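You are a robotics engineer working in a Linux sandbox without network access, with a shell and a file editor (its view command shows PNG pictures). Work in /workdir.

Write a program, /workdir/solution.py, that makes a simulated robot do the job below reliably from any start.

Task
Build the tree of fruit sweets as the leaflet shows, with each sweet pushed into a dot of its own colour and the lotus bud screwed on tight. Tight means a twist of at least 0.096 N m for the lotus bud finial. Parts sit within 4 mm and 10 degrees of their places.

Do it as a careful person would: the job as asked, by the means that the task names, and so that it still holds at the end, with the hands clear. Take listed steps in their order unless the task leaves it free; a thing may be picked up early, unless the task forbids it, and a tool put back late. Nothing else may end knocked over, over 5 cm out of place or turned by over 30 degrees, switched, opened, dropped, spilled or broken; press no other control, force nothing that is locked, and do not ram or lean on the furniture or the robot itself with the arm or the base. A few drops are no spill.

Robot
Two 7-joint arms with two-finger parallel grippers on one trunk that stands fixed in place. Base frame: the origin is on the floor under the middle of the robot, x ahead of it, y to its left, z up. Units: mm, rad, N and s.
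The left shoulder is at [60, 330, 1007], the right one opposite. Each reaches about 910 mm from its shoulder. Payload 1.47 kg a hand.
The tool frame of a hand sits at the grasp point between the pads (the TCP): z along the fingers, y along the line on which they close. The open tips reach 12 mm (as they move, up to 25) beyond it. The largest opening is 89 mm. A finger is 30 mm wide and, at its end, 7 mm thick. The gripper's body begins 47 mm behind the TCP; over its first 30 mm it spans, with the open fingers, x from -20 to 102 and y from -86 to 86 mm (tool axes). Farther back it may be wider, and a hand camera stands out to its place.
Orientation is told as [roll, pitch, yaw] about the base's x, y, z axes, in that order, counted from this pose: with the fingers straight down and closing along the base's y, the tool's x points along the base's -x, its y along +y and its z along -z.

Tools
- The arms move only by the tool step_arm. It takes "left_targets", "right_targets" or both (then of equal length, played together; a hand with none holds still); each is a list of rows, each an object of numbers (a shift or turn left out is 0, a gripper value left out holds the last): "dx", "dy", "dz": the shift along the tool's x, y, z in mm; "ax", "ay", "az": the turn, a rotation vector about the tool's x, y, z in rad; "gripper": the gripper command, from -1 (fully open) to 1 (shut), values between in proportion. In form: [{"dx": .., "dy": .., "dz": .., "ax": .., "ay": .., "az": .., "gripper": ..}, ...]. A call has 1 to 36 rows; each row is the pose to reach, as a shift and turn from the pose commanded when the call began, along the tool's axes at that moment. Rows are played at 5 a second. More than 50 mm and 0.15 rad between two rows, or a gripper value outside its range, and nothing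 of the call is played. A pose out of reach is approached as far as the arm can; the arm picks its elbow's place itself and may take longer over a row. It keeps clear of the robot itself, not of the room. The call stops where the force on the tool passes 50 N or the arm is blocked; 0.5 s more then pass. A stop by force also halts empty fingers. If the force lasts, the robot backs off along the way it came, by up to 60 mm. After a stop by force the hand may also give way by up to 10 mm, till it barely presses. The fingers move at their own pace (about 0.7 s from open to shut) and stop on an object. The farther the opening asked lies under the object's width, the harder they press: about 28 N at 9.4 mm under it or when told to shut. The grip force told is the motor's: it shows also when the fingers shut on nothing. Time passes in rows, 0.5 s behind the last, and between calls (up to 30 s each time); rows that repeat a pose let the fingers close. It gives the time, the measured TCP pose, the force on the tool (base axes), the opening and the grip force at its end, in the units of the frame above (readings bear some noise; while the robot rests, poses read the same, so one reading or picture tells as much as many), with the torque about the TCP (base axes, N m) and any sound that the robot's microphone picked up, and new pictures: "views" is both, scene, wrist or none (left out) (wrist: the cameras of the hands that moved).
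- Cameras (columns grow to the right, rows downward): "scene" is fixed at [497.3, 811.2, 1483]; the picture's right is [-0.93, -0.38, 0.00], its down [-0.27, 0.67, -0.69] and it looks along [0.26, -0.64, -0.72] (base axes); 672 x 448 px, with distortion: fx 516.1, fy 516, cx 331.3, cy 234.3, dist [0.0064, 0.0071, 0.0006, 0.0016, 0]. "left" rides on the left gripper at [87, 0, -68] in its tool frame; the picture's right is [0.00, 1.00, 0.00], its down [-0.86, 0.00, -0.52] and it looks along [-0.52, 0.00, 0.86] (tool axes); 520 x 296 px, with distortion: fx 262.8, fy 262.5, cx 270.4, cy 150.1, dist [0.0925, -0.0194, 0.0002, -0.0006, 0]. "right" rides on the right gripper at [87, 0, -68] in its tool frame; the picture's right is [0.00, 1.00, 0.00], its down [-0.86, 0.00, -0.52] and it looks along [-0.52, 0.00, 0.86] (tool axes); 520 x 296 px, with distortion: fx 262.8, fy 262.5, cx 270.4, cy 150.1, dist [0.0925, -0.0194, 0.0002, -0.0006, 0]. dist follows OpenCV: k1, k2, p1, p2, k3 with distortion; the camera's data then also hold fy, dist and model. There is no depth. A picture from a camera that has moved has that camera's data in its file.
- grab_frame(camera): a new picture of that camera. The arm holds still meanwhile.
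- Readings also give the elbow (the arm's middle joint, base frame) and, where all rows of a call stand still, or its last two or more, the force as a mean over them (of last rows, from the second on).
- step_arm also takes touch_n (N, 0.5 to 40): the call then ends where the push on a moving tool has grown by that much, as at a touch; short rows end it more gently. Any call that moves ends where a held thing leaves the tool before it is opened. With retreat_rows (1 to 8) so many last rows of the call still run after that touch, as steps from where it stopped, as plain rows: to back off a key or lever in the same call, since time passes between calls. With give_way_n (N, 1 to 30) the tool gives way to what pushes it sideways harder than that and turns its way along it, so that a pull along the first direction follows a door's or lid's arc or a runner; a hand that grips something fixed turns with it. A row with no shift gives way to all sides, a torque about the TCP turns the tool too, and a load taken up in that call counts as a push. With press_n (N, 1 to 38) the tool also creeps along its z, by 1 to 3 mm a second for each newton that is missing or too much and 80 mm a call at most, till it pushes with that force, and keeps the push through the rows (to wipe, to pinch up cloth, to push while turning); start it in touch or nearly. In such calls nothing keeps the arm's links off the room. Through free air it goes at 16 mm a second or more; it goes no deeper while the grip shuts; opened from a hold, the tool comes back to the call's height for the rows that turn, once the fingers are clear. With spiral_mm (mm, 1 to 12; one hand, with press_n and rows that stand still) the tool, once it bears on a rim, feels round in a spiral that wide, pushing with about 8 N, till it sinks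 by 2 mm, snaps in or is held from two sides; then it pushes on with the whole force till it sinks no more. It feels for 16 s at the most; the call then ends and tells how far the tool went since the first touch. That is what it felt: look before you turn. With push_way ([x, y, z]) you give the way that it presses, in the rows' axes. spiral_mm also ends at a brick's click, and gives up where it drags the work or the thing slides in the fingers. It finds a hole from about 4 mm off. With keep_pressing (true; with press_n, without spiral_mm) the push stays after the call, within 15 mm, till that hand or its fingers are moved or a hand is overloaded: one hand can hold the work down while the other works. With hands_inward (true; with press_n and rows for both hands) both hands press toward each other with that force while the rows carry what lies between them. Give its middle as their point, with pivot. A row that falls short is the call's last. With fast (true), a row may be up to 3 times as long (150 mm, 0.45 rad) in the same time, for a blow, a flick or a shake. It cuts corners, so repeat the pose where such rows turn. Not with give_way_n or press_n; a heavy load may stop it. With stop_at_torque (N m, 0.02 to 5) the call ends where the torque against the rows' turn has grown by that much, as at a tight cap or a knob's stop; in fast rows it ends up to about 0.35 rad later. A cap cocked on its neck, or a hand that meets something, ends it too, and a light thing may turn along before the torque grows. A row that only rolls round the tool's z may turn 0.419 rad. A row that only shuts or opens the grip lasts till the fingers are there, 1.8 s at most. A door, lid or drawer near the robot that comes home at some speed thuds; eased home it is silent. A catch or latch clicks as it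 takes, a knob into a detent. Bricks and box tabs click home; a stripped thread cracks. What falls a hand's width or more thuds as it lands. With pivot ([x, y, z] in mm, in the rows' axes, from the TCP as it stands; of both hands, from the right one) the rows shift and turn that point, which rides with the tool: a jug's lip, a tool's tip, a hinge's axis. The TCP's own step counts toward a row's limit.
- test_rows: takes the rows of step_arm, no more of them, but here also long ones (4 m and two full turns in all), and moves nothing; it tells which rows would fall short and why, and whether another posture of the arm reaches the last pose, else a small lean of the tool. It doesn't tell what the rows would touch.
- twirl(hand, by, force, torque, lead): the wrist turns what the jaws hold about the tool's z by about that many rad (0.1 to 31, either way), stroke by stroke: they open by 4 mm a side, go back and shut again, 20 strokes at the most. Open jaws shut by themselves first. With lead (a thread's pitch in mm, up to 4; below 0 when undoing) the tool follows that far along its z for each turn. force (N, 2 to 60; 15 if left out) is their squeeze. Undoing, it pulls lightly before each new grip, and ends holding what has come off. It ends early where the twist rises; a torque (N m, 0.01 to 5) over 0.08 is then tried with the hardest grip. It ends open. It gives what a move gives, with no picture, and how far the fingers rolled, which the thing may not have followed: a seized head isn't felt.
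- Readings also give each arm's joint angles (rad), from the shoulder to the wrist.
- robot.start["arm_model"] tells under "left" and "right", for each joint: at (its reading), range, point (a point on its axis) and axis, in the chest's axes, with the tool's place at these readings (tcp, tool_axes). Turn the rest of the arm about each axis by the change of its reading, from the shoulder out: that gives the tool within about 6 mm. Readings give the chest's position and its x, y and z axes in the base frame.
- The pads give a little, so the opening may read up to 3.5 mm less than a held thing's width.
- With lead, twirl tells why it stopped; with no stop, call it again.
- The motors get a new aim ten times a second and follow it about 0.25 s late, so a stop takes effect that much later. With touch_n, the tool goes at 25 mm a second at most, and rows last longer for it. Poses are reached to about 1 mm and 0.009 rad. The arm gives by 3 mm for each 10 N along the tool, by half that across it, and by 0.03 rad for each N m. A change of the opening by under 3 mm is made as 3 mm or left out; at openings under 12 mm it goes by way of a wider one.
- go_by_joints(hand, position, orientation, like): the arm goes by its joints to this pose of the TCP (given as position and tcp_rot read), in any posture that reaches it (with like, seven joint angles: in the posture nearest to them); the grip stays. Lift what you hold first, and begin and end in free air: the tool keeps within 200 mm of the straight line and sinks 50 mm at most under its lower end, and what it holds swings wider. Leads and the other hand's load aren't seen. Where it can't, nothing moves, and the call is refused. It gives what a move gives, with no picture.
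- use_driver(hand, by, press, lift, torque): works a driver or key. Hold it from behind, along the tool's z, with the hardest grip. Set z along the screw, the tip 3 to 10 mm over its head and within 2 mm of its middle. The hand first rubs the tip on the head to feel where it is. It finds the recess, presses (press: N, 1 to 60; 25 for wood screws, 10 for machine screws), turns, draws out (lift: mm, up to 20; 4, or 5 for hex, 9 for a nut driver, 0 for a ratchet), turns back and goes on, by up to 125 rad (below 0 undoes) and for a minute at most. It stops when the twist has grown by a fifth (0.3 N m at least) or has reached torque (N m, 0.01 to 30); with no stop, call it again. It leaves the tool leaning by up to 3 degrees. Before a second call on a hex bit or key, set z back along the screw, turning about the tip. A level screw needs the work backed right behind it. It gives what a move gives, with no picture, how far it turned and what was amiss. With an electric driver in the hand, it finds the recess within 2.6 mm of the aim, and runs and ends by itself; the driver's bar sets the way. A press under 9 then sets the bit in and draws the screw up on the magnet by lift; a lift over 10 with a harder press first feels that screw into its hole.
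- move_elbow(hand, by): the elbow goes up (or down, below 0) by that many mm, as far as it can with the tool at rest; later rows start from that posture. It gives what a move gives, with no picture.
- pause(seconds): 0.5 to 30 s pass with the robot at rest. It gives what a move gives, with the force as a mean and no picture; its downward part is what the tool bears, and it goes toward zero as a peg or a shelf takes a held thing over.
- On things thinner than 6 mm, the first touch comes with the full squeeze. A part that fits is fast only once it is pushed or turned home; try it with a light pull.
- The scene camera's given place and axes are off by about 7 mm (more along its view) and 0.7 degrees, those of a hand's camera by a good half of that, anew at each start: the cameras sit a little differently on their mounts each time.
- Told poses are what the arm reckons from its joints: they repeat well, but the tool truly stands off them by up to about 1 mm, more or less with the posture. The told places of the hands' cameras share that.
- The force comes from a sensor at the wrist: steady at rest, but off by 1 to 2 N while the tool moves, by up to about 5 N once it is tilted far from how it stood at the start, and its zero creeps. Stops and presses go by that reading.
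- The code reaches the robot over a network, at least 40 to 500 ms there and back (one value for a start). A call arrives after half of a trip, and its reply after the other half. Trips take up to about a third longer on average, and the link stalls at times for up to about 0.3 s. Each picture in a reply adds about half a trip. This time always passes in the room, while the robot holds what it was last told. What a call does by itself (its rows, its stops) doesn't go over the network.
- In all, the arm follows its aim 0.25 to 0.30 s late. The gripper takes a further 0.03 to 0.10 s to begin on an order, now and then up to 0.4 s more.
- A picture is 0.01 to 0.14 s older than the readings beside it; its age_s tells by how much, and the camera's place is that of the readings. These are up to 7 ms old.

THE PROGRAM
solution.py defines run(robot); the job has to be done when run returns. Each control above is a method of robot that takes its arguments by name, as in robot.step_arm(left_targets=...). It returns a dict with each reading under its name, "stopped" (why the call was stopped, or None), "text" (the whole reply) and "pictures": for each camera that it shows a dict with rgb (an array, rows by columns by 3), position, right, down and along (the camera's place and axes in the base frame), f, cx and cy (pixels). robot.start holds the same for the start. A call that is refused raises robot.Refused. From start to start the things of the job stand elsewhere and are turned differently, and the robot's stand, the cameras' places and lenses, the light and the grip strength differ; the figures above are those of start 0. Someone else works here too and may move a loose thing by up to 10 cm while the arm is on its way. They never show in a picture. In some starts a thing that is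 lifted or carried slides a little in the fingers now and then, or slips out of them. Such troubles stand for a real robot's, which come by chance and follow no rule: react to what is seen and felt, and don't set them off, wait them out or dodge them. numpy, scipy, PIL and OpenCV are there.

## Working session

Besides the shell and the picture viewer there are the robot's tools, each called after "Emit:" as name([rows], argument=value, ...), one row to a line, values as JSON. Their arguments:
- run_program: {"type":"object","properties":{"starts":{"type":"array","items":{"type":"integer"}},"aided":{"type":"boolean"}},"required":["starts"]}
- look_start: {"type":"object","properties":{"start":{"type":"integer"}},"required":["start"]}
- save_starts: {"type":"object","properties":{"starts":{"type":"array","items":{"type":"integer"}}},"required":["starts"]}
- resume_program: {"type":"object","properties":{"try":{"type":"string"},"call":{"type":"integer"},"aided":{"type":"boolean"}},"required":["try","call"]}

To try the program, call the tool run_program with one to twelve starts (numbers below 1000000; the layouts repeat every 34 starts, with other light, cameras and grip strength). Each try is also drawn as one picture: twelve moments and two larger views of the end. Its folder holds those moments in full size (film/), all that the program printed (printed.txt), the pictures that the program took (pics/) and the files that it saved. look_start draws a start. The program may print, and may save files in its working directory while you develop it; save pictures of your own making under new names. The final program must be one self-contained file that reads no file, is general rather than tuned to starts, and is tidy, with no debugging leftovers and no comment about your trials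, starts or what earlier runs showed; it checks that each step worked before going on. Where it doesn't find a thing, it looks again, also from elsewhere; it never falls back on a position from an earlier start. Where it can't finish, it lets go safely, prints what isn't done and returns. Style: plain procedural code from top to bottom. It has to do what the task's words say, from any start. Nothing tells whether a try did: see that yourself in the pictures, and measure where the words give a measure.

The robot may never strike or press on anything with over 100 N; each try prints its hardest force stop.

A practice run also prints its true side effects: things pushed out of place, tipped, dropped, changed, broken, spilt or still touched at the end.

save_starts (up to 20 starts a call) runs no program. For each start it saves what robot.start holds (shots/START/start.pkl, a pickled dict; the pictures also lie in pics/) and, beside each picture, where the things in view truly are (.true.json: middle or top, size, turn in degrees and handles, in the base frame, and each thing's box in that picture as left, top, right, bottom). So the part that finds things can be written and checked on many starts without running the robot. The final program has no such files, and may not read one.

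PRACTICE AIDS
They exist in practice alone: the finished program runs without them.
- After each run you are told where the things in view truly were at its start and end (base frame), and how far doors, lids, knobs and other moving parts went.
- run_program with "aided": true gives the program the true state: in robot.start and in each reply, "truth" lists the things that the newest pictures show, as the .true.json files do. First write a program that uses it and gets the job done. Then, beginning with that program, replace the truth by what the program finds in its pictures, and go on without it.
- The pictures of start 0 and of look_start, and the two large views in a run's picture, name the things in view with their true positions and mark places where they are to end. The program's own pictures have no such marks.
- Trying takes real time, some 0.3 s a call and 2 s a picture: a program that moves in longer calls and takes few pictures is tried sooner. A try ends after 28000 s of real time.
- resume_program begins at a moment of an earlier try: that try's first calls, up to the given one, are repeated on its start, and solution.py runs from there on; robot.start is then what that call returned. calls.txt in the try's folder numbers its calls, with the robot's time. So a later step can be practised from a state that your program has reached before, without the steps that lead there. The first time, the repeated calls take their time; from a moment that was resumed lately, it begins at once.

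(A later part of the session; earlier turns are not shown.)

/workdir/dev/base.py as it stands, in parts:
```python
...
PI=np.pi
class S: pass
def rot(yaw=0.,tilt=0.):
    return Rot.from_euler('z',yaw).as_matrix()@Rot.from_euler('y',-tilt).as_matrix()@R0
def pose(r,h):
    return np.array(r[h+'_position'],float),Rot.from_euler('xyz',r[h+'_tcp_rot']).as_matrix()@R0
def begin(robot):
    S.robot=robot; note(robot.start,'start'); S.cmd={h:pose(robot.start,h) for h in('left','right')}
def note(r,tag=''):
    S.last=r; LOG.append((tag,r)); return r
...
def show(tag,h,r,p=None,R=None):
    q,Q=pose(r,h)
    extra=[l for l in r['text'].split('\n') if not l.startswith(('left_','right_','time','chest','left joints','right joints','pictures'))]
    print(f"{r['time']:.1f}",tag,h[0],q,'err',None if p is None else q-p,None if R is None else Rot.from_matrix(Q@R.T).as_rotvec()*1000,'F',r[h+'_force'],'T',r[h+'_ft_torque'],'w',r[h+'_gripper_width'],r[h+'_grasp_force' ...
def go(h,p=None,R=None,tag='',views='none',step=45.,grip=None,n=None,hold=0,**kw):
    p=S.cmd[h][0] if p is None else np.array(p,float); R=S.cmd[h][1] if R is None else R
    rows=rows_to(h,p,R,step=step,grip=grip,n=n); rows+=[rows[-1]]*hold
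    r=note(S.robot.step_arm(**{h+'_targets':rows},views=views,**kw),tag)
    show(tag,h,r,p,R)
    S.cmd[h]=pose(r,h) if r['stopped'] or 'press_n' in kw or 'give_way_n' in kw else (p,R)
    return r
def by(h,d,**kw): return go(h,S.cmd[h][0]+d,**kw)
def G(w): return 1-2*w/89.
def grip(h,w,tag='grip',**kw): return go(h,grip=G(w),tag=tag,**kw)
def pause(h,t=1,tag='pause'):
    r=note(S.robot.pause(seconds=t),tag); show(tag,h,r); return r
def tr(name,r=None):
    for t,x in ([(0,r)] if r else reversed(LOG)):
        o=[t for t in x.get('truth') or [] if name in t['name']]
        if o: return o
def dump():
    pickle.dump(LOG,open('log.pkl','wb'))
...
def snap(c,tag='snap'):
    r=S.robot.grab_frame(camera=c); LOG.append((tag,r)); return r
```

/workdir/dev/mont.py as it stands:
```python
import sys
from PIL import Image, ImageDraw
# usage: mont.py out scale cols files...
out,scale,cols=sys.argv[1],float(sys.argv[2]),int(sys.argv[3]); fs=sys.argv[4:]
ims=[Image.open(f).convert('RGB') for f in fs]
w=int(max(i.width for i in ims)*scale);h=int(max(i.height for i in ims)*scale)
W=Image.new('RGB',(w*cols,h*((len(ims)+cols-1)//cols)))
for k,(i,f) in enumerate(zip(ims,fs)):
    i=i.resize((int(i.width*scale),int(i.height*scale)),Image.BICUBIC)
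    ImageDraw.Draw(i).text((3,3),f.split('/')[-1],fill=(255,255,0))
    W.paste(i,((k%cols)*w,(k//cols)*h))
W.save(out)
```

```bash
cd /workdir; d=$(ls -d runs/* | tail -1); echo $d; cat $d/printed.txt | cut -c1-200; ls $d/pics/*.png | xargs -n1 basename | tr '\n' ' '
```

```text
runs/006_start0
86.7  l [559.5 379.8 900.9] err [-0.5 -0.2  0.9] [ 1.96 -0.39  4.8 ] F [-0.1, 0.2, 0.0] T [-0.03, -0.01, -0.01] w 70.4 0.2 []
88.2  l [560.3 300.5 870.7] err [0.3 0.5 0.7] [ 5.88 -1.19  0.8 ] F [-0.4, 0.2, -0.3] T [-0.04, -0.05, 0.03] w 88.7 0.1 []
90.8 above r [622.8 -17.1 840.9] err [-0.2 -0.1 -0.6] [-5.    4.    0.01] F [0.1, 0.2, -0.1] T [-0.02, 0.01, 0.01] w 34.0 0.0 []
92.3 at r [624.1 -17.2 771.7] err [ 1.1 -0.2  0.2] [-2.  0.  0.] F [0.2, 0.2, 0.3] T [-0.02, 0.03, -0.01] w 34.0 0.0 []
93.5 grip r [623.1 -17.1 771.6] err [ 0.1 -0.1  0.1] [-2.  1.  0.] F [0.2, 0.1, 0.4] T [-0.02, 0.04, 0.0] w 19.3 28.6 []
('mango sweet', [623.0, -17.0, 752.0], -88.0, 0, [728.0, 775.0])
94.6 pull r [623.1 -17.1 774.3] err [ 0.1 -0.1 -0.2] [-2.  1.  0.] F [0.1, 0.0, -0.1] T [0.0, 0.02, 0.01] w 19.3 28.0 []
95.7 pull r [623.1 -17.1 777.6] err [ 0.1 -0.1  0.1] [-2.  1.  0.] F [0.2, 0.1, -0.3] T [-0.01, 0.03, 0.0] w 19.3 28.2 []
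96.9 pull r [623.  -17.2 780.4] err [ 0.  -0.2 -0.1] [-2.  1.  0.] F [0.0, 0.2, 0.2] T [-0.02, 0.0, 0.01] w 19.3 27.8 []
98.0 pull r [622.8 -17.4 783.6] err [-0.2 -0.4  0.1] [-2.  1.  0.] F [0.0, 0.2, -0.3] T [-0.02, 0.01, 0.0] w 19.3 27.0 []
99.3 lift r [623.4 -16.6 873.9] err [0.4 0.4 0.4] [-2.  1.  0.] F [0.0, 0.1, 0.0] T [-0.01, 0.0, 0.01] w 19.3 28.0 []
('mango sweet', [623.0, -16.0, 854.0], -88.0, 0, [830.0, 878.0])
101.5 over r [580.5  97.8 869.3] err [ 0.2 -0.7 -0.2] [ 3.79 -3.83 -1.99] F [-0.2, 0.1, 0.1] T [0.0, -0.02, 0.0] w 19.3 28.0 []
103.2 over r [580.   99.  840.7] err [-0.3  0.5  1.2] [ 1.84  0.78 -2.  ] F [0.2, 0.3, -0.2] T [-0.02, 0.04, 0.0] w 19.3 28.1 []
('mango sweet', [580.0, 100.0, 820.0], -65.0, 0, [797.0, 844.0])
104.6 push r [580.2  99.2 837.9] err [-0.1  0.7  0.4] [ 1.84  0.78 -2.  ] F [-0.1, 0.3, 0.2] T [-0.03, -0.01, 0.0] w 19.3 27.8 []
105.7 push r [580.2  99.2 836. ] err [-0.1  0.7  0.5] [ 1.84  0.78 -2.  ] F [0.1, 0.2, 0.0] T [-0.02, 0.02, 0.01] w 19.3 28.2 []
106.8 push r [580.   99.1 833.8] err [-0.3  0.6  0.3] [ 1.84  0.78 -2.  ] F [0.1, 0.1, -0.1] T [0.0, 0.02, 0.01] w 19.3 28.3 []
107.9 push r [580.1  99.1 832. ] err [-0.2  0.6  0.5] [ 1.84  0.78 -2.  ] F [0.1, 0.5, -0.1] T [-0.06, 0.01, 0.01] w 19.3 27.9 []
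109.0 push r [580.   99.  829.8] err [-0.3  0.5  0.3] [ 1.84  0.78 -2.  ] F [0.1, 0.2, -0.1] T [-0.02, 0.03, 0.0] w 19.3 27.9 []
110.2 push r [580.3  99.1 828. ] err [0.  0.6 0.5] [ 1.84  0.78 -2.  ] F [0.1, 0.4, 0.0] T [-0.07, 0.02, 0.01] w 19.3 27.9 []
111.3 push r [580.3  98.9 825.9] err [0.  0.4 0.4] [ 1.07  2.62 -2.  ] F [-0.2, -0.3, 0.2] T [-0.08, -0.01, 0.01] w 18.7 27.9 []
112.3 push r [580.3  98.7 823.8] err [0.  0.2 0.3] [ 1.84  0.78 -2.  ] F [-0.1, -0.4, 0.1] T [-0.02, 0.0, 0.01] w 18.7 27.9 []
113.4 push r [580.2  98.7 821.9] err [-0.1  0.2  0.4] [ 1.84  0.78 -2.  ] F [-0.1, 0.1, 0.2] T [-0.04, 0.0, 0.0] w 18.7 27.2 []
114.6 push r [580.7  98.3 819.8] err [ 0.4 -0.2  0.3] [ 1.84  0.78 -2.  ] F [0.0, 0.5, -0.1] T [-0.05, 0.0, 0.0] w 18.7 28.0 []
115.7 push r [580.5  98.5 817.6] err [0.2 0.  0.1] [ 1.84  0.78 -2.  ] F [-0.1, 0.3, 0.0] T [-0.04, 0.0, 0.0] w 18.7 27.9 []
117.8 push r [580.7  98.4 816.6] err [ 0.4 -0.1  1.1] [ 1.84  0.78 -2.  ] F [-0.1, 0.2, 2.6] T [-0.08, 0.04, 0.0] w 18.7 27.7 []
118.9 push r [580.7  98.5 816.6] err [0.4 0.  3.1] [ 1.84  0.78 -2.  ] F [-1.5, -0.8, 5.6] T [-0.11, 0.07, 0.0] w 18.7 27.6 []
('mango sweet', [580.0, 99.0, 796.0], -65.0, 0, [773.0, 820.0])
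120.2 ease r [580.8  98.5 816.6] err [0.5 0.  1.1] [ 1.84  0.78 -2.  ] F [-0.8, -0.4, 4.1] T [-0.09, 0.06, 0.01] w 18.7 27.9 []
121.7 grip r [580.7  98.3 816.5] err [ 0.4 -0.2  1. ] [ 1.84  0.78 -2.  ] F [0.2, 0.4, 0.2] T [-0.05, 0.04, 0.01] w 34.4 0.0 []
123.2  r [580.4  98.5 885.2] err [ 0.1  0.  -0.3] [ 1.84  0.78 -2.  ] F [-0.1, 0.1, -0.2] T [-0.02, -0.01, 0.01] w 34.4 0.1 []
('mango sweet', [580.0, 99.0, 797.0], -65.0, 0, [773.0, 820.0])
126.8  r [599.9 -50.1 899.3] err [-0.1 -0.1 -0.7] [ 5.13 -1.63  2.99] F [0.0, 0.1, 0.1] T [-0.01, 0.02, 0.0] w 34.4 0.0 []
129.4  r [599.9 -50.2 899.2] err [-0.1 -0.2 -0.8] [ 1.7  -1.45  1.59] F [0.1, 0.2, 0.0] T [-0.03, 0.02, 0.0] w 34.4 0.0 []
130.9 above r [665.7 -60.3 841.9] err [-0.16  0.61 -0.2 ] [ 3.16  3.5  -0.8 ] F [-0.5, -0.3, 0.0] T [0.07, -0.07, -0.02] w 28.4 0.1 []
132.5 at r [666.2 -60.3 772.5] err [0.34 0.61 0.4 ] [ 2.36  0.99 -0.84] F [-0.2, 0.6, 1.7] T [-0.03, -0.06, -0.04] w 28.4 0.1 []
134.1 grip r [665.5 -61.5 772.6] err [-0.36 -0.59  0.5 ] [ 1.57  0.66 -1.36] F [-0.7, -0.2, 3.8] T [-0.01, -0.03, -0.02] w 14.8 27.9 []
('chilli sweet', [668.0, -60.0, 755.0], -89.0, 0, [728.0, 781.0])
136.1 pull r [666.3 -61.  775.6] err [ 0.44 -0.09  0.5 ] [ 2.36  0.99 -0.84] F [-1.0, -0.1, 0.0] T [0.04, -0.01, 0.01] w 14.8 28.2 []
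137.2 pull r [666.1 -60.8 778.6] err [0.24 0.11 0.5 ] [ 2.36  0.99 -0.84] F [-0.5, 0.0, -0.1] T [0.05, -0.05, 0.0] w 14.8 27.6 []
138.3 pull r [666.1 -60.8 782.1] err [0.24 0.11 1.  ] [ 1.57  0.66 -1.36] F [-0.4, 0.2, -0.3] T [0.03, -0.06, -0.03] w 14.8 28.0 []
139.6 pull r [666.4 -60.9 784.1] err [ 0.54  0.01 -0.  ] [ 1.57  0.66 -1.36] F [-0.2, 0.3, -0.1] T [0.0, -0.03, -0.02] w 14.8 27.9 []
140.7 lift r [665.3 -60.7 874.2] err [-0.56  0.21  0.1 ] [ 1.58  2.84 -0.84] F [-0.6, 0.6, 0.0] T [-0.04, -0.06, -0.05] w 14.8 27.3 []
('chilli sweet', [668.0, -59.0, 856.0], -88.0, 0, [829.0, 882.0])
142.9 over r [632.2 252.  870.4] err [0.12 0.17 0.3 ] [ 1.21 -5.93 -2.51] F [0.0, -0.1, 0.1] T [0.02, -0.01, -0.01] w 14.8 27.9 []
144.7 over r [631.7 252.2 841. ] err [-0.38  0.37  0.9 ] [-0.    0.   -2.41] F [-0.4, 0.1, -0.2] T [0.03, -0.06, -0.02] w 14.8 27.7 []
('chilli sweet', [634.0, 254.0, 823.0], -65.0, 0, [796.0, 849.0])
146.8 push r [632.1 252.1 838.2] err [0.02 0.27 0.1 ] [-0.    0.   -2.41] F [-0.2, 0.1, 0.1] T [0.01, -0.03, -0.01] w 14.8 27.9 []
147.9 push r [632.1 252.1 836.4] err [0.02 0.27 0.3 ] [-0.    0.   -2.41] F [-0.4, 0.0, -0.1] T [0.03, -0.05, -0.01] w 14.8 27.6 []
149.0 push r [632.2 252.1 834.1] err [ 0.12  0.27 -0.  ] [-0.    0.   -2.41] F [-0.4, 0.2, -0.1] T [0.01, -0.05, -0.02] w 14.8 27.6 []
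150.1 push r [632.1 252.  832.3] err [0.02 0.17 0.2 ] [-0.    0.   -2.41] F [-0.5, 0.2, -0.2] T [0.01, -0.07, -0.02] w 14.8 27.8 []
151.2 push r [632.  252.1 830.1] err [-0.08  0.27 -0.  ] [-0.    0.   -2.41] F [-0.4, 0.3, -0.1] T [-0.01, -0.05, -0.02] w 14.8 27.9 []
152.3 push r [632.3 252.1 828.1] err [ 0.22  0.27 -0.  ] [-0.    0.   -2.41] F [-0.3, 0.1, -0.2] T [0.01, -0.05, -0.01] w 14.8 27.9 []
153.4 push r [631.9 251.6 826.6] err [-0.18 -0.23  0.5 ] [-1.43  1.4  -2.41] F [-0.8, 0.3, 0.2] T [-0.05, -0.04, -0.04] w 14.8 28.0 []
154.6 push r [631.9 251.4 825.3] err [-0.18 -0.43  1.2 ] [ 1.19  1.22 -1.36] F [-0.8, -0.4, 0.8] T [0.01, -0.04, -0.02] w 14.8 27.4 []
155.7 push r [632.2 251.8 824.3] err [ 0.12 -0.03  2.2 ] [ 2.38  2.44 -0.32] F [-3.6, -3.2, 3.5] T [0.03, 0.0, 0.05] w 14.8 28.0 []
156.8 push r [632.1 251.8 824. ] err [ 0.02 -0.03  3.9 ] [ 2.62 -0.17 -1.36] F [-2.4, -3.3, 4.2] T [0.05, 0.01, 0.04] w 14.8 28.0 []
157.9 push r [631.9 251.5 823.4] err [-0.18 -0.33  5.3 ] [ 3.81  1.05 -0.31] F [-3.3, -4.4, 5.8] T [0.08, 0.06, 0.05] w 14.8 27.8 []
159.0 push r [632.1 251.7 822.9] err [ 0.02 -0.13  6.8 ] [ 6.55 -0.44  0.22] F [-3.9, -4.2, 7.0] T [0.1, 0.09, 0.08] w 14.8 27.9 []
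160.1 push r [632.1 251.7 822.1] err [ 0.02 -0.13  8.  ] [ 6.55 -0.44  0.22] F [-5.2, -5.3, 8.7] T [0.11, 0.1, 0.09] w 14.8 27.3 []
('chilli sweet', [634.0, 254.0, 804.0], -64.0, 2, [777.0, 831.0])
161.4 ease r [632.1 251.7 822. ] err [ 0.02 -0.13  5.9 ] [ 6.55 -0.44  0.22] F [-4.0, -3.9, 6.2] T [0.14, 0.06, 0.09] w 14.8 27.7 []
163.4 grip r [632.4 251.6 824.7] err [ 0.32 -0.23  8.6 ] [10.36  0.6   2.32] F [-0.3, 0.1, 0.3] T [0.03, -0.02, 0.0] w 28.4 0.1 []
164.9  r [632.2 252.4 887.3] err [0.12 0.57 1.2 ] [ 0.97 -3.31  1.54] F [-0.3, -0.3, -0.1] T [0.06, -0.05, 0.01] w 28.4 0.1 []
('chilli sweet', [633.0, 253.0, 799.0], -57.0, 0, [773.0, 826.0])
167.1 above r [576.4 -19.4 843.7] err [-0.46  0.51  0.6 ] [3.93 1.66 1.21] F [-0.6, 0.4, 0.2] T [0.01, -0.07, -0.03] w 34.4 0.1 []
168.7 at r [576.9 -19.8 773.4] err [0.04 0.11 0.3 ] [2.36 3.17 1.68] F [-0.5, 0.0, -0.1] T [0.04, -0.07, -0.01] w 34.4 0.0 []
170.0 grip r [576.8 -19.7 773.4] err [-0.06  0.21  0.3 ] [2.36 3.17 1.68] F [-0.5, -0.1, 0.0] T [0.05, -0.07, -0.01] w 19.3 27.9 []
('mango sweet', [579.0, -18.0, 752.0], -88.0, 0, [728.0, 775.0])
171.2 pull r [577.  -19.7 776.7] err [0.14 0.21 0.6 ] [2.36 3.17 1.68] F [-0.2, 0.0, -0.1] T [0.04, -0.02, 0.0] w 19.3 27.6 []
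172.3 pull r [577.  -19.5 779.6] err [0.14 0.41 0.5 ] [2.36 3.17 1.68] F [-0.3, 0.2, -0.2] T [0.01, -0.05, -0.02] w 19.3 27.9 []
173.4 pull r [577.3 -19.8 782.8] err [0.44 0.11 0.7 ] [2.36 3.17 1.68] F [-0.6, 0.0, -0.4] T [0.05, -0.1, -0.02] w 19.3 28.4 []
174.5 pull r [577.  -19.6 785.9] err [0.14 0.31 0.8 ] [2.36 3.17 1.68] F [-0.5, -0.1, -0.3] T [0.05, -0.08, -0.01] w 19.3 28.2 []
175.8 lift r [576.8 -20.4 876. ] err [-0.06 -0.49  0.9 ] [2.36 3.17 1.68] F [-0.2, 0.2, -0.2] T [0.01, -0.04, -0.03] w 19.3 27.6 []
('mango sweet', [579.0, -19.0, 854.0], -88.0, 0, [830.0, 877.0])
177.8 over r [685.8 191.4 870.9] err [ 0.08  1.3  -0.2 ] [1.95 0.33 2.64] F [-0.5, -0.1, -0.3] T [0.06, -0.08, -0.01] w 19.3 27.8 []
178.9 over r [686.3 190.4 841.6] err [0.58 0.3  0.5 ] [ 0.64 -0.76 -0.41] F [0.0, -0.2, -0.3] T [0.05, 0.0, 0.02] w 19.3 27.7 []
('mango sweet', [688.0, 192.0, 819.0], -71.0, 0, [796.0, 843.0])
180.3 push r [686.  190.3 839.5] err [0.28 0.2  0.4 ] [1.95 0.33 0.64] F [-0.4, 0.0, -0.3] T [0.04, -0.06, -0.01] w 19.3 28.5 []
181.4 push r [686.2 190.6 837.7] err [0.48 0.5  0.6 ] [1.95 0.33 0.64] F [-0.3, 0.3, -0.2] T [0.0, -0.05, -0.03] w 19.3 28.4 []
182.5 push r [686.3 190.6 835.7] err [0.58 0.5  0.6 ] [1.95 0.33 0.64] F [-0.3, 0.2, -0.1] T [0.01, -0.03, -0.02] w 18.7 28.0 []
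183.6 push r [686.2 190.7 833.8] err [0.48 0.6  0.7 ] [1.95 0.33 0.64] F [-0.4, 0.1, -0.2] T [0.01, -0.05, -0.01] w 18.7 27.9 []
184.7 push r [686.3 190.6 831.8] err [0.58 0.5  0.7 ] [1.95 0.33 0.64] F [-0.4, 0.1, 0.0] T [-0.01, -0.04, -0.02] w 18.7 28.4 []
186.6 push r [686.  191.7 831. ] err [0.28 1.6  1.9 ] [ 0.64 -0.76  1.59] F [-0.7, -0.6, 0.1] T [-0.01, -0.02, 0.0] w 18.7 27.4 []
188.5 push r [686.1 190.9 828.4] err [0.38 0.8  1.3 ] [3.25 1.43 1.69] F [-1.6, 0.3, 0.1] T [0.03, -0.03, -0.03] w 18.7 28.1 []
189.6 push r [686.  190.1 825.7] err [ 0.28 -0.    0.6 ] [1.3  1.1  0.64] F [-0.9, -0.2, -0.4] T [0.01, 0.0, -0.02] w 18.7 27.8 []
190.7 push r [685.9 191.3 825.3] err [0.18 1.2  2.2 ] [0.01 2.63 2.64] F [-3.7, -1.5, 0.8] T [-0.03, 0.04, -0.03] w 18.7 27.9 []
191.8 push r [686.1 191.3 822.5] err [0.38 1.2  1.4 ] [1.97 2.96 1.68] F [-3.0, -0.3, 0.3] T [0.0, 0.05, -0.01] w 18.7 27.5 []
192.8 push r [686.1 190.3 820.5] err [0.38 0.2  1.4 ] [ 2.59 -0.43  0.64] F [-1.1, -0.2, 0.0] T [0.04, 0.0, 0.01] w 18.7 28.4 []
193.9 push r [686.2 191.1 819.4] err [0.48 1.   2.3 ] [1.3  1.1  0.64] F [-3.3, -1.1, 0.8] T [-0.01, 0.09, 0.01] w 18.7 28.0 []
195.1 push r [685.9 191.2 818.6] err [0.18 1.1  3.5 ] [1.3  1.1  0.64] F [-4.4, -2.2, 2.8] T [-0.04, 0.11, 0.0] w 18.7 27.7 []
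('mango sweet', [688.0, 193.0, 797.0], -70.0, 1, [773.0, 820.0])
196.4 ease r [686.  190.8 818.6] err [0.28 0.7  1.5 ] [0.67 3.18 0.16] F [-2.8, -0.7, 0.6] T [-0.02, 0.06, -0.01] w 18.7 27.6 []
197.5 grip r [686.1 190.8 818.5] err [0.38 0.7  1.4 ] [0.02 2.63 0.64] F [-0.2, 0.2, -0.3] T [0.02, -0.03, -0.01] w 34.4 0.1 []
199.0  r [686.9 190.5 888.8] err [1.18 0.4  1.7 ] [0.67 3.18 0.16] F [-0.1, 0.0, -0.1] T [0.03, -0.01, -0.01] w 34.4 0.0 []
('mango sweet', [687.0, 192.0, 796.0], -71.0, 0, [773.0, 820.0])
059_left.png 059_scene.png 061_left.png 062_right.png 064_right.png 065_right.png 071_right.png 072_right.png 073_right.png 075_left.png 091_right.png 092_left.png 095_right.png 099_right.png 101_right.png 102_right.png 108_right.png 109_right.png 110_right.png 111_left.png 127_right.png 128_left.png 131_right.png 133_right.png 134_right.png 135_right.png 141_right.png 142_right.png 143_right.png 144_left.png 160_right.png 161_left.png 164_right.png 
```

```bash
cd /workdir; P=runs/006_start0/pics; python3 dev/mont.py v/a.png 1.25 3 $P/0{62,64,65,71,72,73}_right.png $P/075_left.png $P/091_right.png $P/092_left.png $P/{099,101,108,110}_right.png $P/{111,128}_left.png $P/{141,143,164}_right.png
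```

```text
(no output)
```

View /workdir/v/a.png

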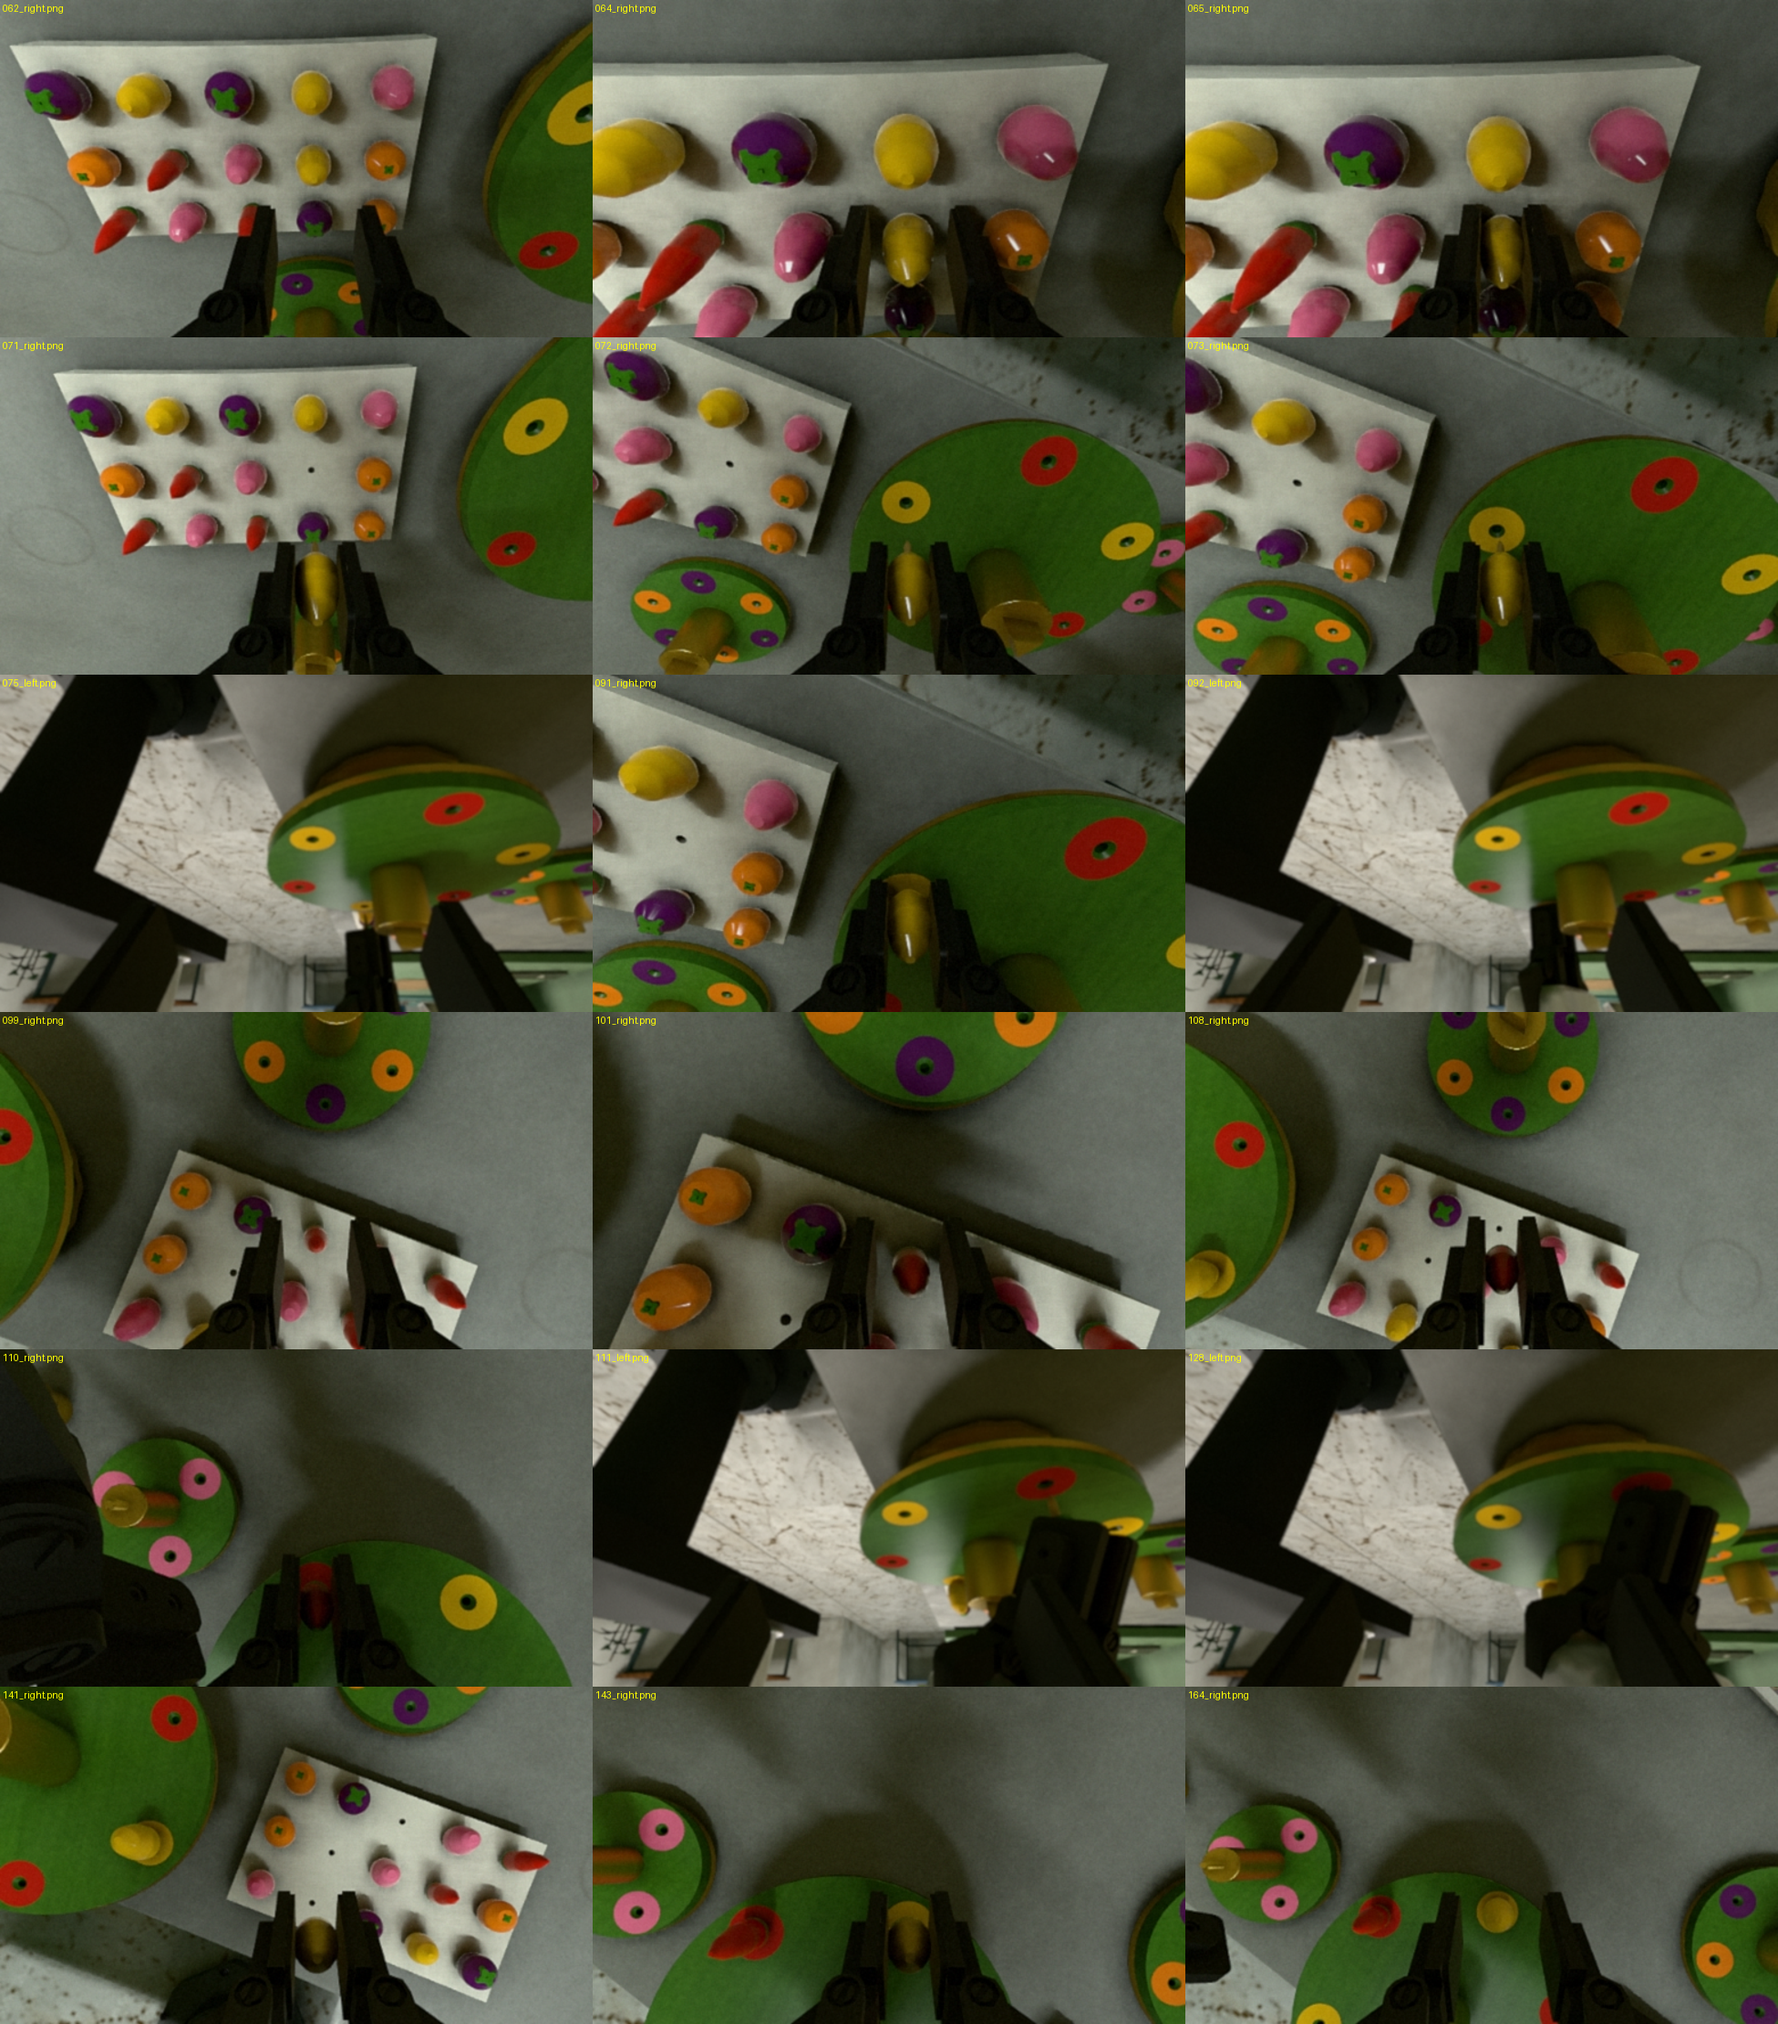

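```bash
cd /workdir; tail -2 runs/006_start0/calls.txt; cat > dev/e4.py <<'EOF'
def tier(h,name,src,syaw,dst,dyaw,yaw,tilt,zbase):
    R=rot(yaw,tilt); k=np.array([0,0,10.])
    tcp=lambda P,R: np.array(P,float)-R@k
    go(h,tcp((*src,860),R),R,'above','wrist',grip=G(70))
    go(h,tcp((*src,760),R),R,'at','wrist',step=25)
    grip(h,0,views='wrist')
    by(h,(0,0,10),step=5); 
    go(h,tcp((*src,zbase+40+35),R),R,'up'); pause(h); print(tr(name))
    R=rot(yaw+np.radians(dyaw-syaw),tilt)
    go(h,tcp((*dst,zbase+40+35),R),R,'over','both'); print(tr(name))
    go(h,tcp((*dst,zbase+40+15),R),R,'over')
    go(h,tcp((*dst,zbase+40-3),R),R,'down','both',step=3); print(tr(name))
    by(h,(0,0,2))
    grip(h,70)
    by(h,(0,0,90),views='wrist'); print(tr(name))
def run(robot):
    begin(robot)
    try:
        L='left'
        go(L,(500,450,1000),rot(PI,0))
        go('right',(700,50,920),None)
        tier('right','medium',(808,-13),-101,(607,175.5),-78,-PI+.35,-.65,832)
        go('right',(500,-200,1000),rot(-PI+.3,0))
        tier('left','small',(589,361),-95,(607,175.5),-78,PI,0,892)
        go(L,(581,472,1000),rot(PI,0))
        go(L,(581,472,820),None,'bud','wrist',grip=G(50))
        go(L,(581,472,755),None,'bud','wrist')
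        grip(L,0,views='wrist')
        go(L,(581,472,1050),None,'lift','wrist'); pause(L); print(tr('bud'))
        go(L,(607,175.5,1020),None,'over','both'); print(tr('bud'))
        go('right',(540,60,1000),rot(.9-2*PI,.5) if 0 else rot(-1.5,0))
        go('right',(540,60,1010),rot(0,0))
        go('right',(560,80,990),rot(.9,.5),views='wrist')
        go(L,(607,175.5,1003),None,'over','wrist'); snap('right'); print(tr('bud'))
        for i in range(10):
            by(L,(0,0,-2),tag='push',hold=1)
            if S.last['left_force'][2]>4: break
        snap('right'); print(tr('bud'))
    finally: dump()
EOF
cat dev/base.py dev/e4.py > solution.py
```

```text
135 197.5 s step_arm
136 199.0 s step_arm
```

Emit:
resume_program(try="006_start0", call=136, aided=true)

```text
start 0: the program ran to its end; ended at 279 s after 46 calls; force stops 0; side effects: chup bud is still touched; picture: runs/007_start0/film.png
truly, at the start (base frame, mm): gold pedestal middle [762.0, 177.0, 752.0], turned -78.0 degrees; large leaf tier middle [779.0, 398.0, 756.0], turned -90.0 degrees; mango sweet middle [623.0, -17.0, 751.0], turned -88.0 degrees; chilli sweet middle [668.0, -60.0, 754.0], turned -88.0 degrees; mango sweet middle [581.0, -107.0, 751.0], turned -88.0 degrees; chilli sweet middle [625.0, -105.0, 754.0], turned -88.0 degrees; mango sweet middle [579.0, -19.0, 751.0], turned -88.0 degrees; chilli sweet middle [671.0, -148.0, 754.0], turned -88.0 degrees; medium leaf tier middle [808.0, -13.0, 757.0], turned -101.0 degrees; orange sweet middle [622.0, 27.0, 746.0], turned -88.0 degrees; mangosteen sweet middle [667.0, -16.0, 747.0], turned -88.0 degrees; orange sweet middle [627.0, -149.0, 746.0], turned -88.0 degrees; mangosteen sweet middle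 [580.0, -63.0, 747.0], turned -88.0 degrees; orange sweet middle [666.0, 28.0, 746.0], turned -88.0 degrees; mangosteen sweet middle [583.0, -151.0, 747.0], turned -88.0 degrees; small leaf tier middle [589.0, 361.0, 756.0], turned -95.0 degrees
truly, at the end (base frame, mm): gold pedestal middle [606.0, 175.0, 752.0], turned -79.0 degrees; large leaf tier middle [607.0, 175.0, 808.0], turned -78.0 degrees; mango sweet middle [581.0, 97.0, 797.0], turned -65.0 degrees; chilli sweet middle [632.0, 253.0, 799.0], turned -56.0 degrees; mango sweet middle [581.0, -107.0, 751.0], turned -88.0 degrees; chilli sweet middle [625.0, -105.0, 754.0], turned -88.0 degrees; mango sweet middle [687.0, 192.0, 796.0], turned -71.0 degrees; medium leaf tier middle [607.0, 175.0, 869.0], turned -78.0 degrees; orange sweet middle [622.0, 27.0, 746.0], turned -88.0 degrees; mangosteen sweet middle [667.0, -16.0, 747.0], turned -88.0 degrees; orange sweet middle [627.0, -149.0, 746.0], turned -88.0 degrees; mangosteen sweet middle [580.0, -63.0, 747.0], turned -88.0 degrees; orange sweet middle [666.0, 28.0, 746.0], turned -88.0 degrees; mangosteen sweet middle [583.0, -151.0, 747.0], turned -88.0 degrees; small leaf tier middle [607.0, 175.0, 928.0], turned -78.0 degrees; rose apple sweet middle [669.0, -104.0, 749.0], turned -88.0 degrees
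53.3 bud l [581.7 471.7 755.3] err [ 0.7 -0.3  0.3] [ 2.   -2.    1.59] F [0.3, 0.2, 0.2] T [-0.03, 0.03, 0.01] w 49.7 0.1 []
254.7 grip l [580.9 472.2 755.6] err [-0.1  0.2  0.6] [ 2.   -2.    1.59] F [0.0, 0.3, 0.1] T [-0.01, 0.01, 0.01] w 28.8 28.2 []
256.9 lift l [ 579.8  471.6 1049.9] err [-1.2 -0.4 -0.1] [0.   0.   1.59] F [0.3, -0.1, -1.1] T [0.0, 0.03, 0.01] w 28.8 28.0 []
258.6 pause l [ 580.1  471.8 1050.4] err None None F [0.2, 0.1, -0.6] T [-0.01, 0.03, 0.0] w 28.8 27.8 []
[{'name': 'lotus bud finial', 'centre': [580.0, 472.0, 1039.0], 'size': [29.0, 29.0, 48.0], 'yaw': -60.0, 'tilt': 0, 'foot_top_z': [1015.0, 1063.0]}]
261.6 over l [ 606.8  176.4 1019.9] err [-0.2  0.9 -0.1] [ 2.   -2.    1.59] F [0.1, 0.4, -0.3] T [-0.06, 0.0, 0.01] w 28.8 27.5 []
[{'name': 'lotus bud finial', 'centre': [580.0, 472.0, 1039.0], 'size': [29.0, 29.0, 48.0], 'yaw': -60.0, 'tilt': 0, 'foot_top_z': [1015.0, 1063.0]}]
264.5  r [539.3  60.1 998.6] err [-0.7  0.1 -1.4] [-4.13  1.71 -0.  ] F [0.2, 0.3, -0.1] T [-0.04, 0.04, -0.01] w 70.0 0.0 []
267.5  r [ 539.3   60.8 1008.8] err [-0.7  0.8 -1.2] [-2. -3. -0.] F [0.1, 0.6, 0.3] T [-0.08, 0.02, 0.01] w 70.0 0.1 []
270.0  r [558.8  80.3 989.2] err [-1.2  0.3 -0.8] [-3.02 -5.44  2.64] F [0.0, 0.2, 0.0] T [-0.02, -0.01, -0.01] w 70.0 0.0 []
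271.8 over l [ 606.2  174.9 1002.8] err [-0.8 -0.6 -0.2] [ 2.   -2.    1.59] F [0.2, 0.2, -0.6] T [-0.02, 0.02, 0.01] w 28.8 27.7 []
[{'name': 'lotus bud finial', 'centre': [580.0, 472.0, 1039.0], 'size': [29.0, 29.0, 48.0], 'yaw': -60.0, 'tilt': 0, 'foot_top_z': [1015.0, 1063.0]}]
273.3 push l [ 607.1  175.2 1000.5] err [ 0.1 -0.3 -0.5] [ 2.   -2.    1.59] F [0.1, 0.3, -0.4] T [-0.04, 0.01, 0.01] w 28.8 28.0 []
274.4 push l [607.3 175.3 998.3] err [ 0.3 -0.2 -0.7] [ 2.   -2.    1.59] F [0.1, 0.1, -0.5] T [0.0, 0.01, 0.0] w 28.8 27.7 []
275.5 push l [607.2 175.3 997.1] err [ 0.2 -0.2  0.1] [ 2.   -2.    1.59] F [0.3, 0.2, -0.6] T [-0.03, 0.03, 0.01] w 28.8 27.9 []
276.6 push l [607.2 175.1 994.3] err [ 0.2 -0.4 -0.7] [ 2.   -2.    1.59] F [0.1, 0.1, -1.3] T [-0.02, 0.0, 0.01] w 28.8 28.2 []
277.7 push l [607.5 175.1 994.1] err [ 0.5 -0.4  1.1] [ 2.  -3.   1.6] F [-0.5, 0.1, 1.7] T [0.01, -0.02, 0.01] w 28.8 27.8 []
278.8 push l [607.5 175.  994. ] err [ 0.5 -0.5  3. ] [ 2.  -3.   1.6] F [-1.0, 0.2, 5.1] T [0.03, 0.05, 0.01] w 28.8 27.3 []
[{'name': 'lotus bud finial', 'centre': [580.0, 472.0, 1039.0], 'size': [29.0, 29.0, 48.0], 'yaw': -60.0, 'tilt': 0, 'foot_top_z': [1015.0, 1063.0]}]
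```

```bash
cd /workdir; d=$(ls -d runs/* | tail -1); echo $d; head -42 $d/printed.txt | cut -c1-200; ls $d/pics/*.png | xargs -n1 basename | tr '\n' ' '; tail -1 $d/calls.txt
```

```text
runs/007_start0
202.0  l [ 500.   449.3 1000. ] err [ 0.  -0.7  0. ] [ 1.   -2.   -1.59] F [0.2, 0.0, -0.1] T [0.0, 0.02, 0.0] w 88.7 0.0 []
203.6  r [699.5  50.5 919.7] err [-0.5  0.5 -0.3] [ 0.64 -0.77 -1.  ] F [-0.2, 0.1, -0.1] T [0.02, -0.02, -0.01] w 34.4 0.1 []
205.8 above r [801.4 -13.9 868.4] err [-0.92  1.18  0.44] [-3.49 -6.62  3.34] F [-0.4, 0.1, 0.0] T [0.03, -0.06, -0.03] w 70.4 0.0 []
208.3 at r [802.4 -14.7 768.2] err [0.08 0.38 0.24] [-3.49 -6.62  3.34] F [-0.4, 0.3, -0.1] T [0.01, -0.05, -0.03] w 70.4 0.0 []
210.3 grip r [802.4 -14.7 767.6] err [ 0.08  0.38 -0.36] [-3.14 -7.55  3.34] F [-0.5, 0.2, 0.1] T [0.08, -0.01, -0.04] w 39.6 28.5 []
211.4  r [802.1 -15.2 777.3] err [-0.22 -0.12 -0.66] [-3.83 -5.68  4.35] F [-0.3, 0.2, -2.0] T [0.02, -0.06, -0.02] w 39.6 27.7 []
212.9 up r [801.1 -14.9 914.7] err [-1.22  0.18 -0.26] [-3.83 -5.68  4.35] F [-0.3, 0.1, -2.0] T [0.04, -0.06, -0.01] w 39.6 28.1 []
214.6 pause r [801.3 -14.5 914.8] err None None F [-0.4, 0.4, -2.0] T [0.02, -0.08, -0.05] w 39.6 27.8 []
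[{'name': 'medium leaf tier', 'centre': [807.0, -12.0, 904.0], 'size': [140.0, 140.0, 73.0], 'yaw': -101.0, 'tilt': 0, 'foot_top_z': [867.0, 940.0]}]
217.5 over r [601.6 171.8 914.3] err [-0.98  0.43 -0.66] [ 0.3  -3.82 -2.65] F [-0.4, 0.2, -2.0] T [0.02, -0.07, -0.03] w 39.6 27.6 []
[{'name': 'medium leaf tier', 'centre': [606.0, 176.0, 903.0], 'size': [140.0, 140.0, 73.0], 'yaw': -78.0, 'tilt': 0, 'foot_top_z': [866.0, 940.0]}]
218.7 over r [602.9 171.3 894.2] err [ 0.32 -0.07 -0.76] [ 0.3  -3.82 -2.65] F [-0.4, 0.3, -2.2] T [0.02, -0.08, -0.03] w 39.6 27.7 []
220.6 down r [602.8 171.  879.7] err [ 0.22 -0.37  2.74] [-0.17 -5.64 -2.87] F [-1.3, -0.3, 2.6] T [-0.07, -0.01, 0.02] w 39.6 27.8 []
[{'name': 'medium leaf tier', 'centre': [607.0, 175.0, 869.0], 'size': [140.0, 140.0, 73.0], 'yaw': -78.0, 'tilt': 0, 'foot_top_z': [832.0, 905.0]}]
221.6  r [602.8 171.  879.7] err [ 0.22 -0.37  0.74] [-0.17 -5.64 -2.87] F [-0.7, 0.0, 1.5] T [0.02, -0.09, 0.01] w 39.6 27.5 []
223.9 grip r [601.6 171.9 878.1] err [-0.98  0.53 -0.86] [-0.17 -5.64 -2.87] F [-0.4, 0.3, -0.1] T [-0.01, -0.07, -0.03] w 70.0 0.0 []
225.1  r [601.8 171.7 968.1] err [-0.78  0.33 -0.86] [-0.17 -5.64 -2.87] F [-0.3, -0.1, -0.4] T [0.06, -0.06, -0.01] w 70.0 0.1 []
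[{'name': 'medium leaf tier', 'centre': [607.0, 175.0, 868.0], 'size': [140.0, 140.0, 73.0], 'yaw': -78.0, 'tilt': 0, 'foot_top_z': [832.0, 905.0]}]
227.7  r [ 498.6 -199.5  998.9] err [-1.4  0.5 -1.1] [ 4.35 -3.88  3.6 ] F [0.3, 0.2, -0.5] T [-0.02, 0.06, 0.0] w 70.0 0.0 []
230.2 above l [588.4 361.5 870.2] err [-0.6  0.5  0.2] [2.   0.   1.59] F [0.2, 0.4, 0.2] T [-0.06, 0.02, 0.0] w 70.0 0.1 []
232.6 at l [588.6 361.  770.8] err [-0.4  0.   0.8] [ 2.   -2.    1.59] F [0.2, 0.4, -0.1] T [-0.07, 0.02, 0.0] w 70.0 0.2 []
234.1 grip l [589.  360.6 770.7] err [ 0.  -0.4  0.7] [ 2.   -2.   -0.41] F [0.4, 0.3, 0.0] T [-0.04, 0.04, 0.0] w 24.8 28.0 []
235.3  l [588.9 360.7 780.4] err [-0.1 -0.3  0.4] [ 2.   -2.    1.59] F [0.3, 0.1, -0.8] T [-0.02, 0.04, 0.0] w 24.8 28.0 []
237.0 up l [588.8 360.6 977.5] err [-0.2 -0.4  0.5] [2.   0.   1.59] F [-0.3, 0.1, -0.7] T [-0.02, -0.05, 0.01] w 24.8 28.0 []
238.6 pause l [588.9 360.5 977.5] err None None F [0.0, 0.2, -0.7] T [-0.03, 0.01, 0.0] w 24.8 28.2 []
[{'name': 'small leaf tier', 'centre': [589.0, 360.0, 963.0], 'size': [100.0, 100.0, 72.0], 'yaw': -95.0, 'tilt': 0, 'foot_top_z': [927.0, 999.0]}]
241.2 over l [607.  176.  976.7] err [ 0.   0.5 -0.3] [-1.33 -2.5  -2.12] F [0.0, 0.4, -0.8] T [-0.06, -0.01, 0.0] w 24.8 27.4 []
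[{'name': 'small leaf tier', 'centre': [607.0, 176.0, 962.0], 'size': [100.0, 100.0, 72.0], 'yaw': -78.0, 'tilt': 0, 'foot_top_z': [926.0, 998.0]}]
243.1 over l [607.3 175.  957.2] err [ 0.3 -0.5  0.2] [-1.33 -2.5  -2.12] F [0.4, 0.4, -0.7] T [-0.06, 0.05, 0.0] w 24.8 27.8 []
245.0 down l [607.  175.2 942.5] err [ 0.  -0.3  3.5] [ 0.58 -1.91 -2.11] F [-1.5, 0.5, 5.0] T [0.12, 0.11, 0.02] w 24.8 27.8 []
[{'name': 'small leaf tier', 'centre': [607.0, 175.0, 928.0], 'size': [100.0, 100.0, 72.0], 'yaw': -78.0, 'tilt': 0, 'foot_top_z': [892.0, 964.0]}]
246.1  l [607.  175.2 942.5] err [ 0.  -0.3  1.5] [ 0.58 -1.91 -2.11] F [-0.5, 0.5, 2.2] T [0.06, 0.03, 0.01] w 24.8 27.8 []
247.4 grip l [606.8 175.2 941.3] err [-0.2 -0.3  0.3] [ 3.45 -1.04 -2.11] F [0.3, -0.1, 0.0] T [0.02, 0.04, 0.0] w 69.7 0.0 []
248.4  l [ 606.7  175.5 1030.2] err [-0.3  0.  -0.8] [ 3.45 -1.04 -0.11] F [0.1, 0.3, -0.2] T [-0.03, 0.0, 0.01] w 69.7 0.1 []
[{'name': 'small leaf tier', 'centre': [607.0, 175.0, 928.0], 'size': [100.0, 100.0, 72.0], 'yaw': -78.0, 'tilt': 0, 'foot_top_z': [892.0, 964.0]}]
250.6  l [ 581.   470.8 1000.4] err [ 0.  -1.2  0.4] [-2.    2.   -0.41] F [0.6, -0.1, 0.8] T [-0.01, 0.07, 0.01] w 69.7 0.0 []
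252.1 bud l [581.6 472.4 820.4] err [0.6 0.4 0.4] [ 2.   -2.    1.59] F [-0.2, 0.4, 0.1] T [-0.06, -0.03, 0.01] w 49.7 0.2 []
253.3 bud l [581.7 471.7 755.3] err [ 0.7 -0.3  0.3] [ 2.   -2.    1.59] F [0.3, 0.2, 0.2] T [-0.03, 0.03, 0.01] w 49.7 0.1 []
254.7 grip l [580.9 472.2 755.6] err [-0.1  0.2  0.6] [ 2.   -2.    1.59] F [0.0, 0.3, 0.1] T [-0.01, 0.01, 0.01] w 28.8 28.2 []
256.9 lift l [ 579.8  471.6 1049.9] err [-1.2 -0.4 -0.1] [0.   0.   1.59] F [0.3, -0.1, -1.1] T [0.0, 0.03, 0.01] w 28.8 28.0 []
258.6 pause l [ 580.1  471.8 1050.4] err None None F [0.2, 0.1, -0.6] T [-0.01, 0.03, 0.0] w 28.8 27.8 []
[{'name': 'lotus bud finial', 'centre': [580.0, 472.0, 1039.0], 'size': [29.0, 29.0, 48.0], 'yaw': -60.0, 'tilt': 0, 'foot_top_z': [1015.0, 1063.0]}]
166_right.png 170_right.png 171_right.png 172_right.png 177_right.png 177_scene.png 179_right.png 179_scene.png 182_right.png 184_left.png 185_left.png 187_left.png 191_left.png 191_scene.png 193_left.png 193_scene.png 196_left.png 198_left.png 199_left.png 200_left.png 201_left.png 204_left.png 204_scene.png 207_right.png 208_left.png 209_right.png 217_right.png 182 279.0 s grab_frame
```

```bash
cd /workdir; cat > dev/e5.py <<'EOF'
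def run(robot):
    begin(robot)
    try:
        L='left'
        snap('right'); print(tr('bud'))
        print(S.last['left_joint angles'])
        by(L,(0,0,0),hold=2)
        for i in range(8):
            rows=[dict(az=.2*k) for k in range(1,4)]
            r=note(robot.step_arm(left_targets=rows+[rows[-1]]*2,press_n=3,stop_at_torque=.2)); show('turn',L,r); print(r['left_tcp_rot'])
            if i==3:
                S.cmd[L]=pose(r,L); grip(L,42); snap('right'); print(tr('bud'))
                go(L,None,rot(PI,0)); grip(L,0)
        snap('right'); print(tr('bud'))
        for i in range(3):
            r=note(robot.twirl(hand=L,by=6.28,lead=1.5,torque=.13,force=15)); show('twirl',L,r); print(r['text'][:1500] if i==0 else r['left_tcp_rot'])
            snap('right'); print(tr('bud'),tr('small'),tr('pedestal'))
    finally: dump()
EOF
cat dev/base.py dev/e5.py > solution.py;  P=runs/007_start0/pics; python3 dev/mont.py v/a.png 1.25 3 $P/{170,172,177}_right.png $P/{184,187,191,196,198,199,200,204,208}_left.png $P/{207,209,217}_right.png
```

```text
(no output)
```

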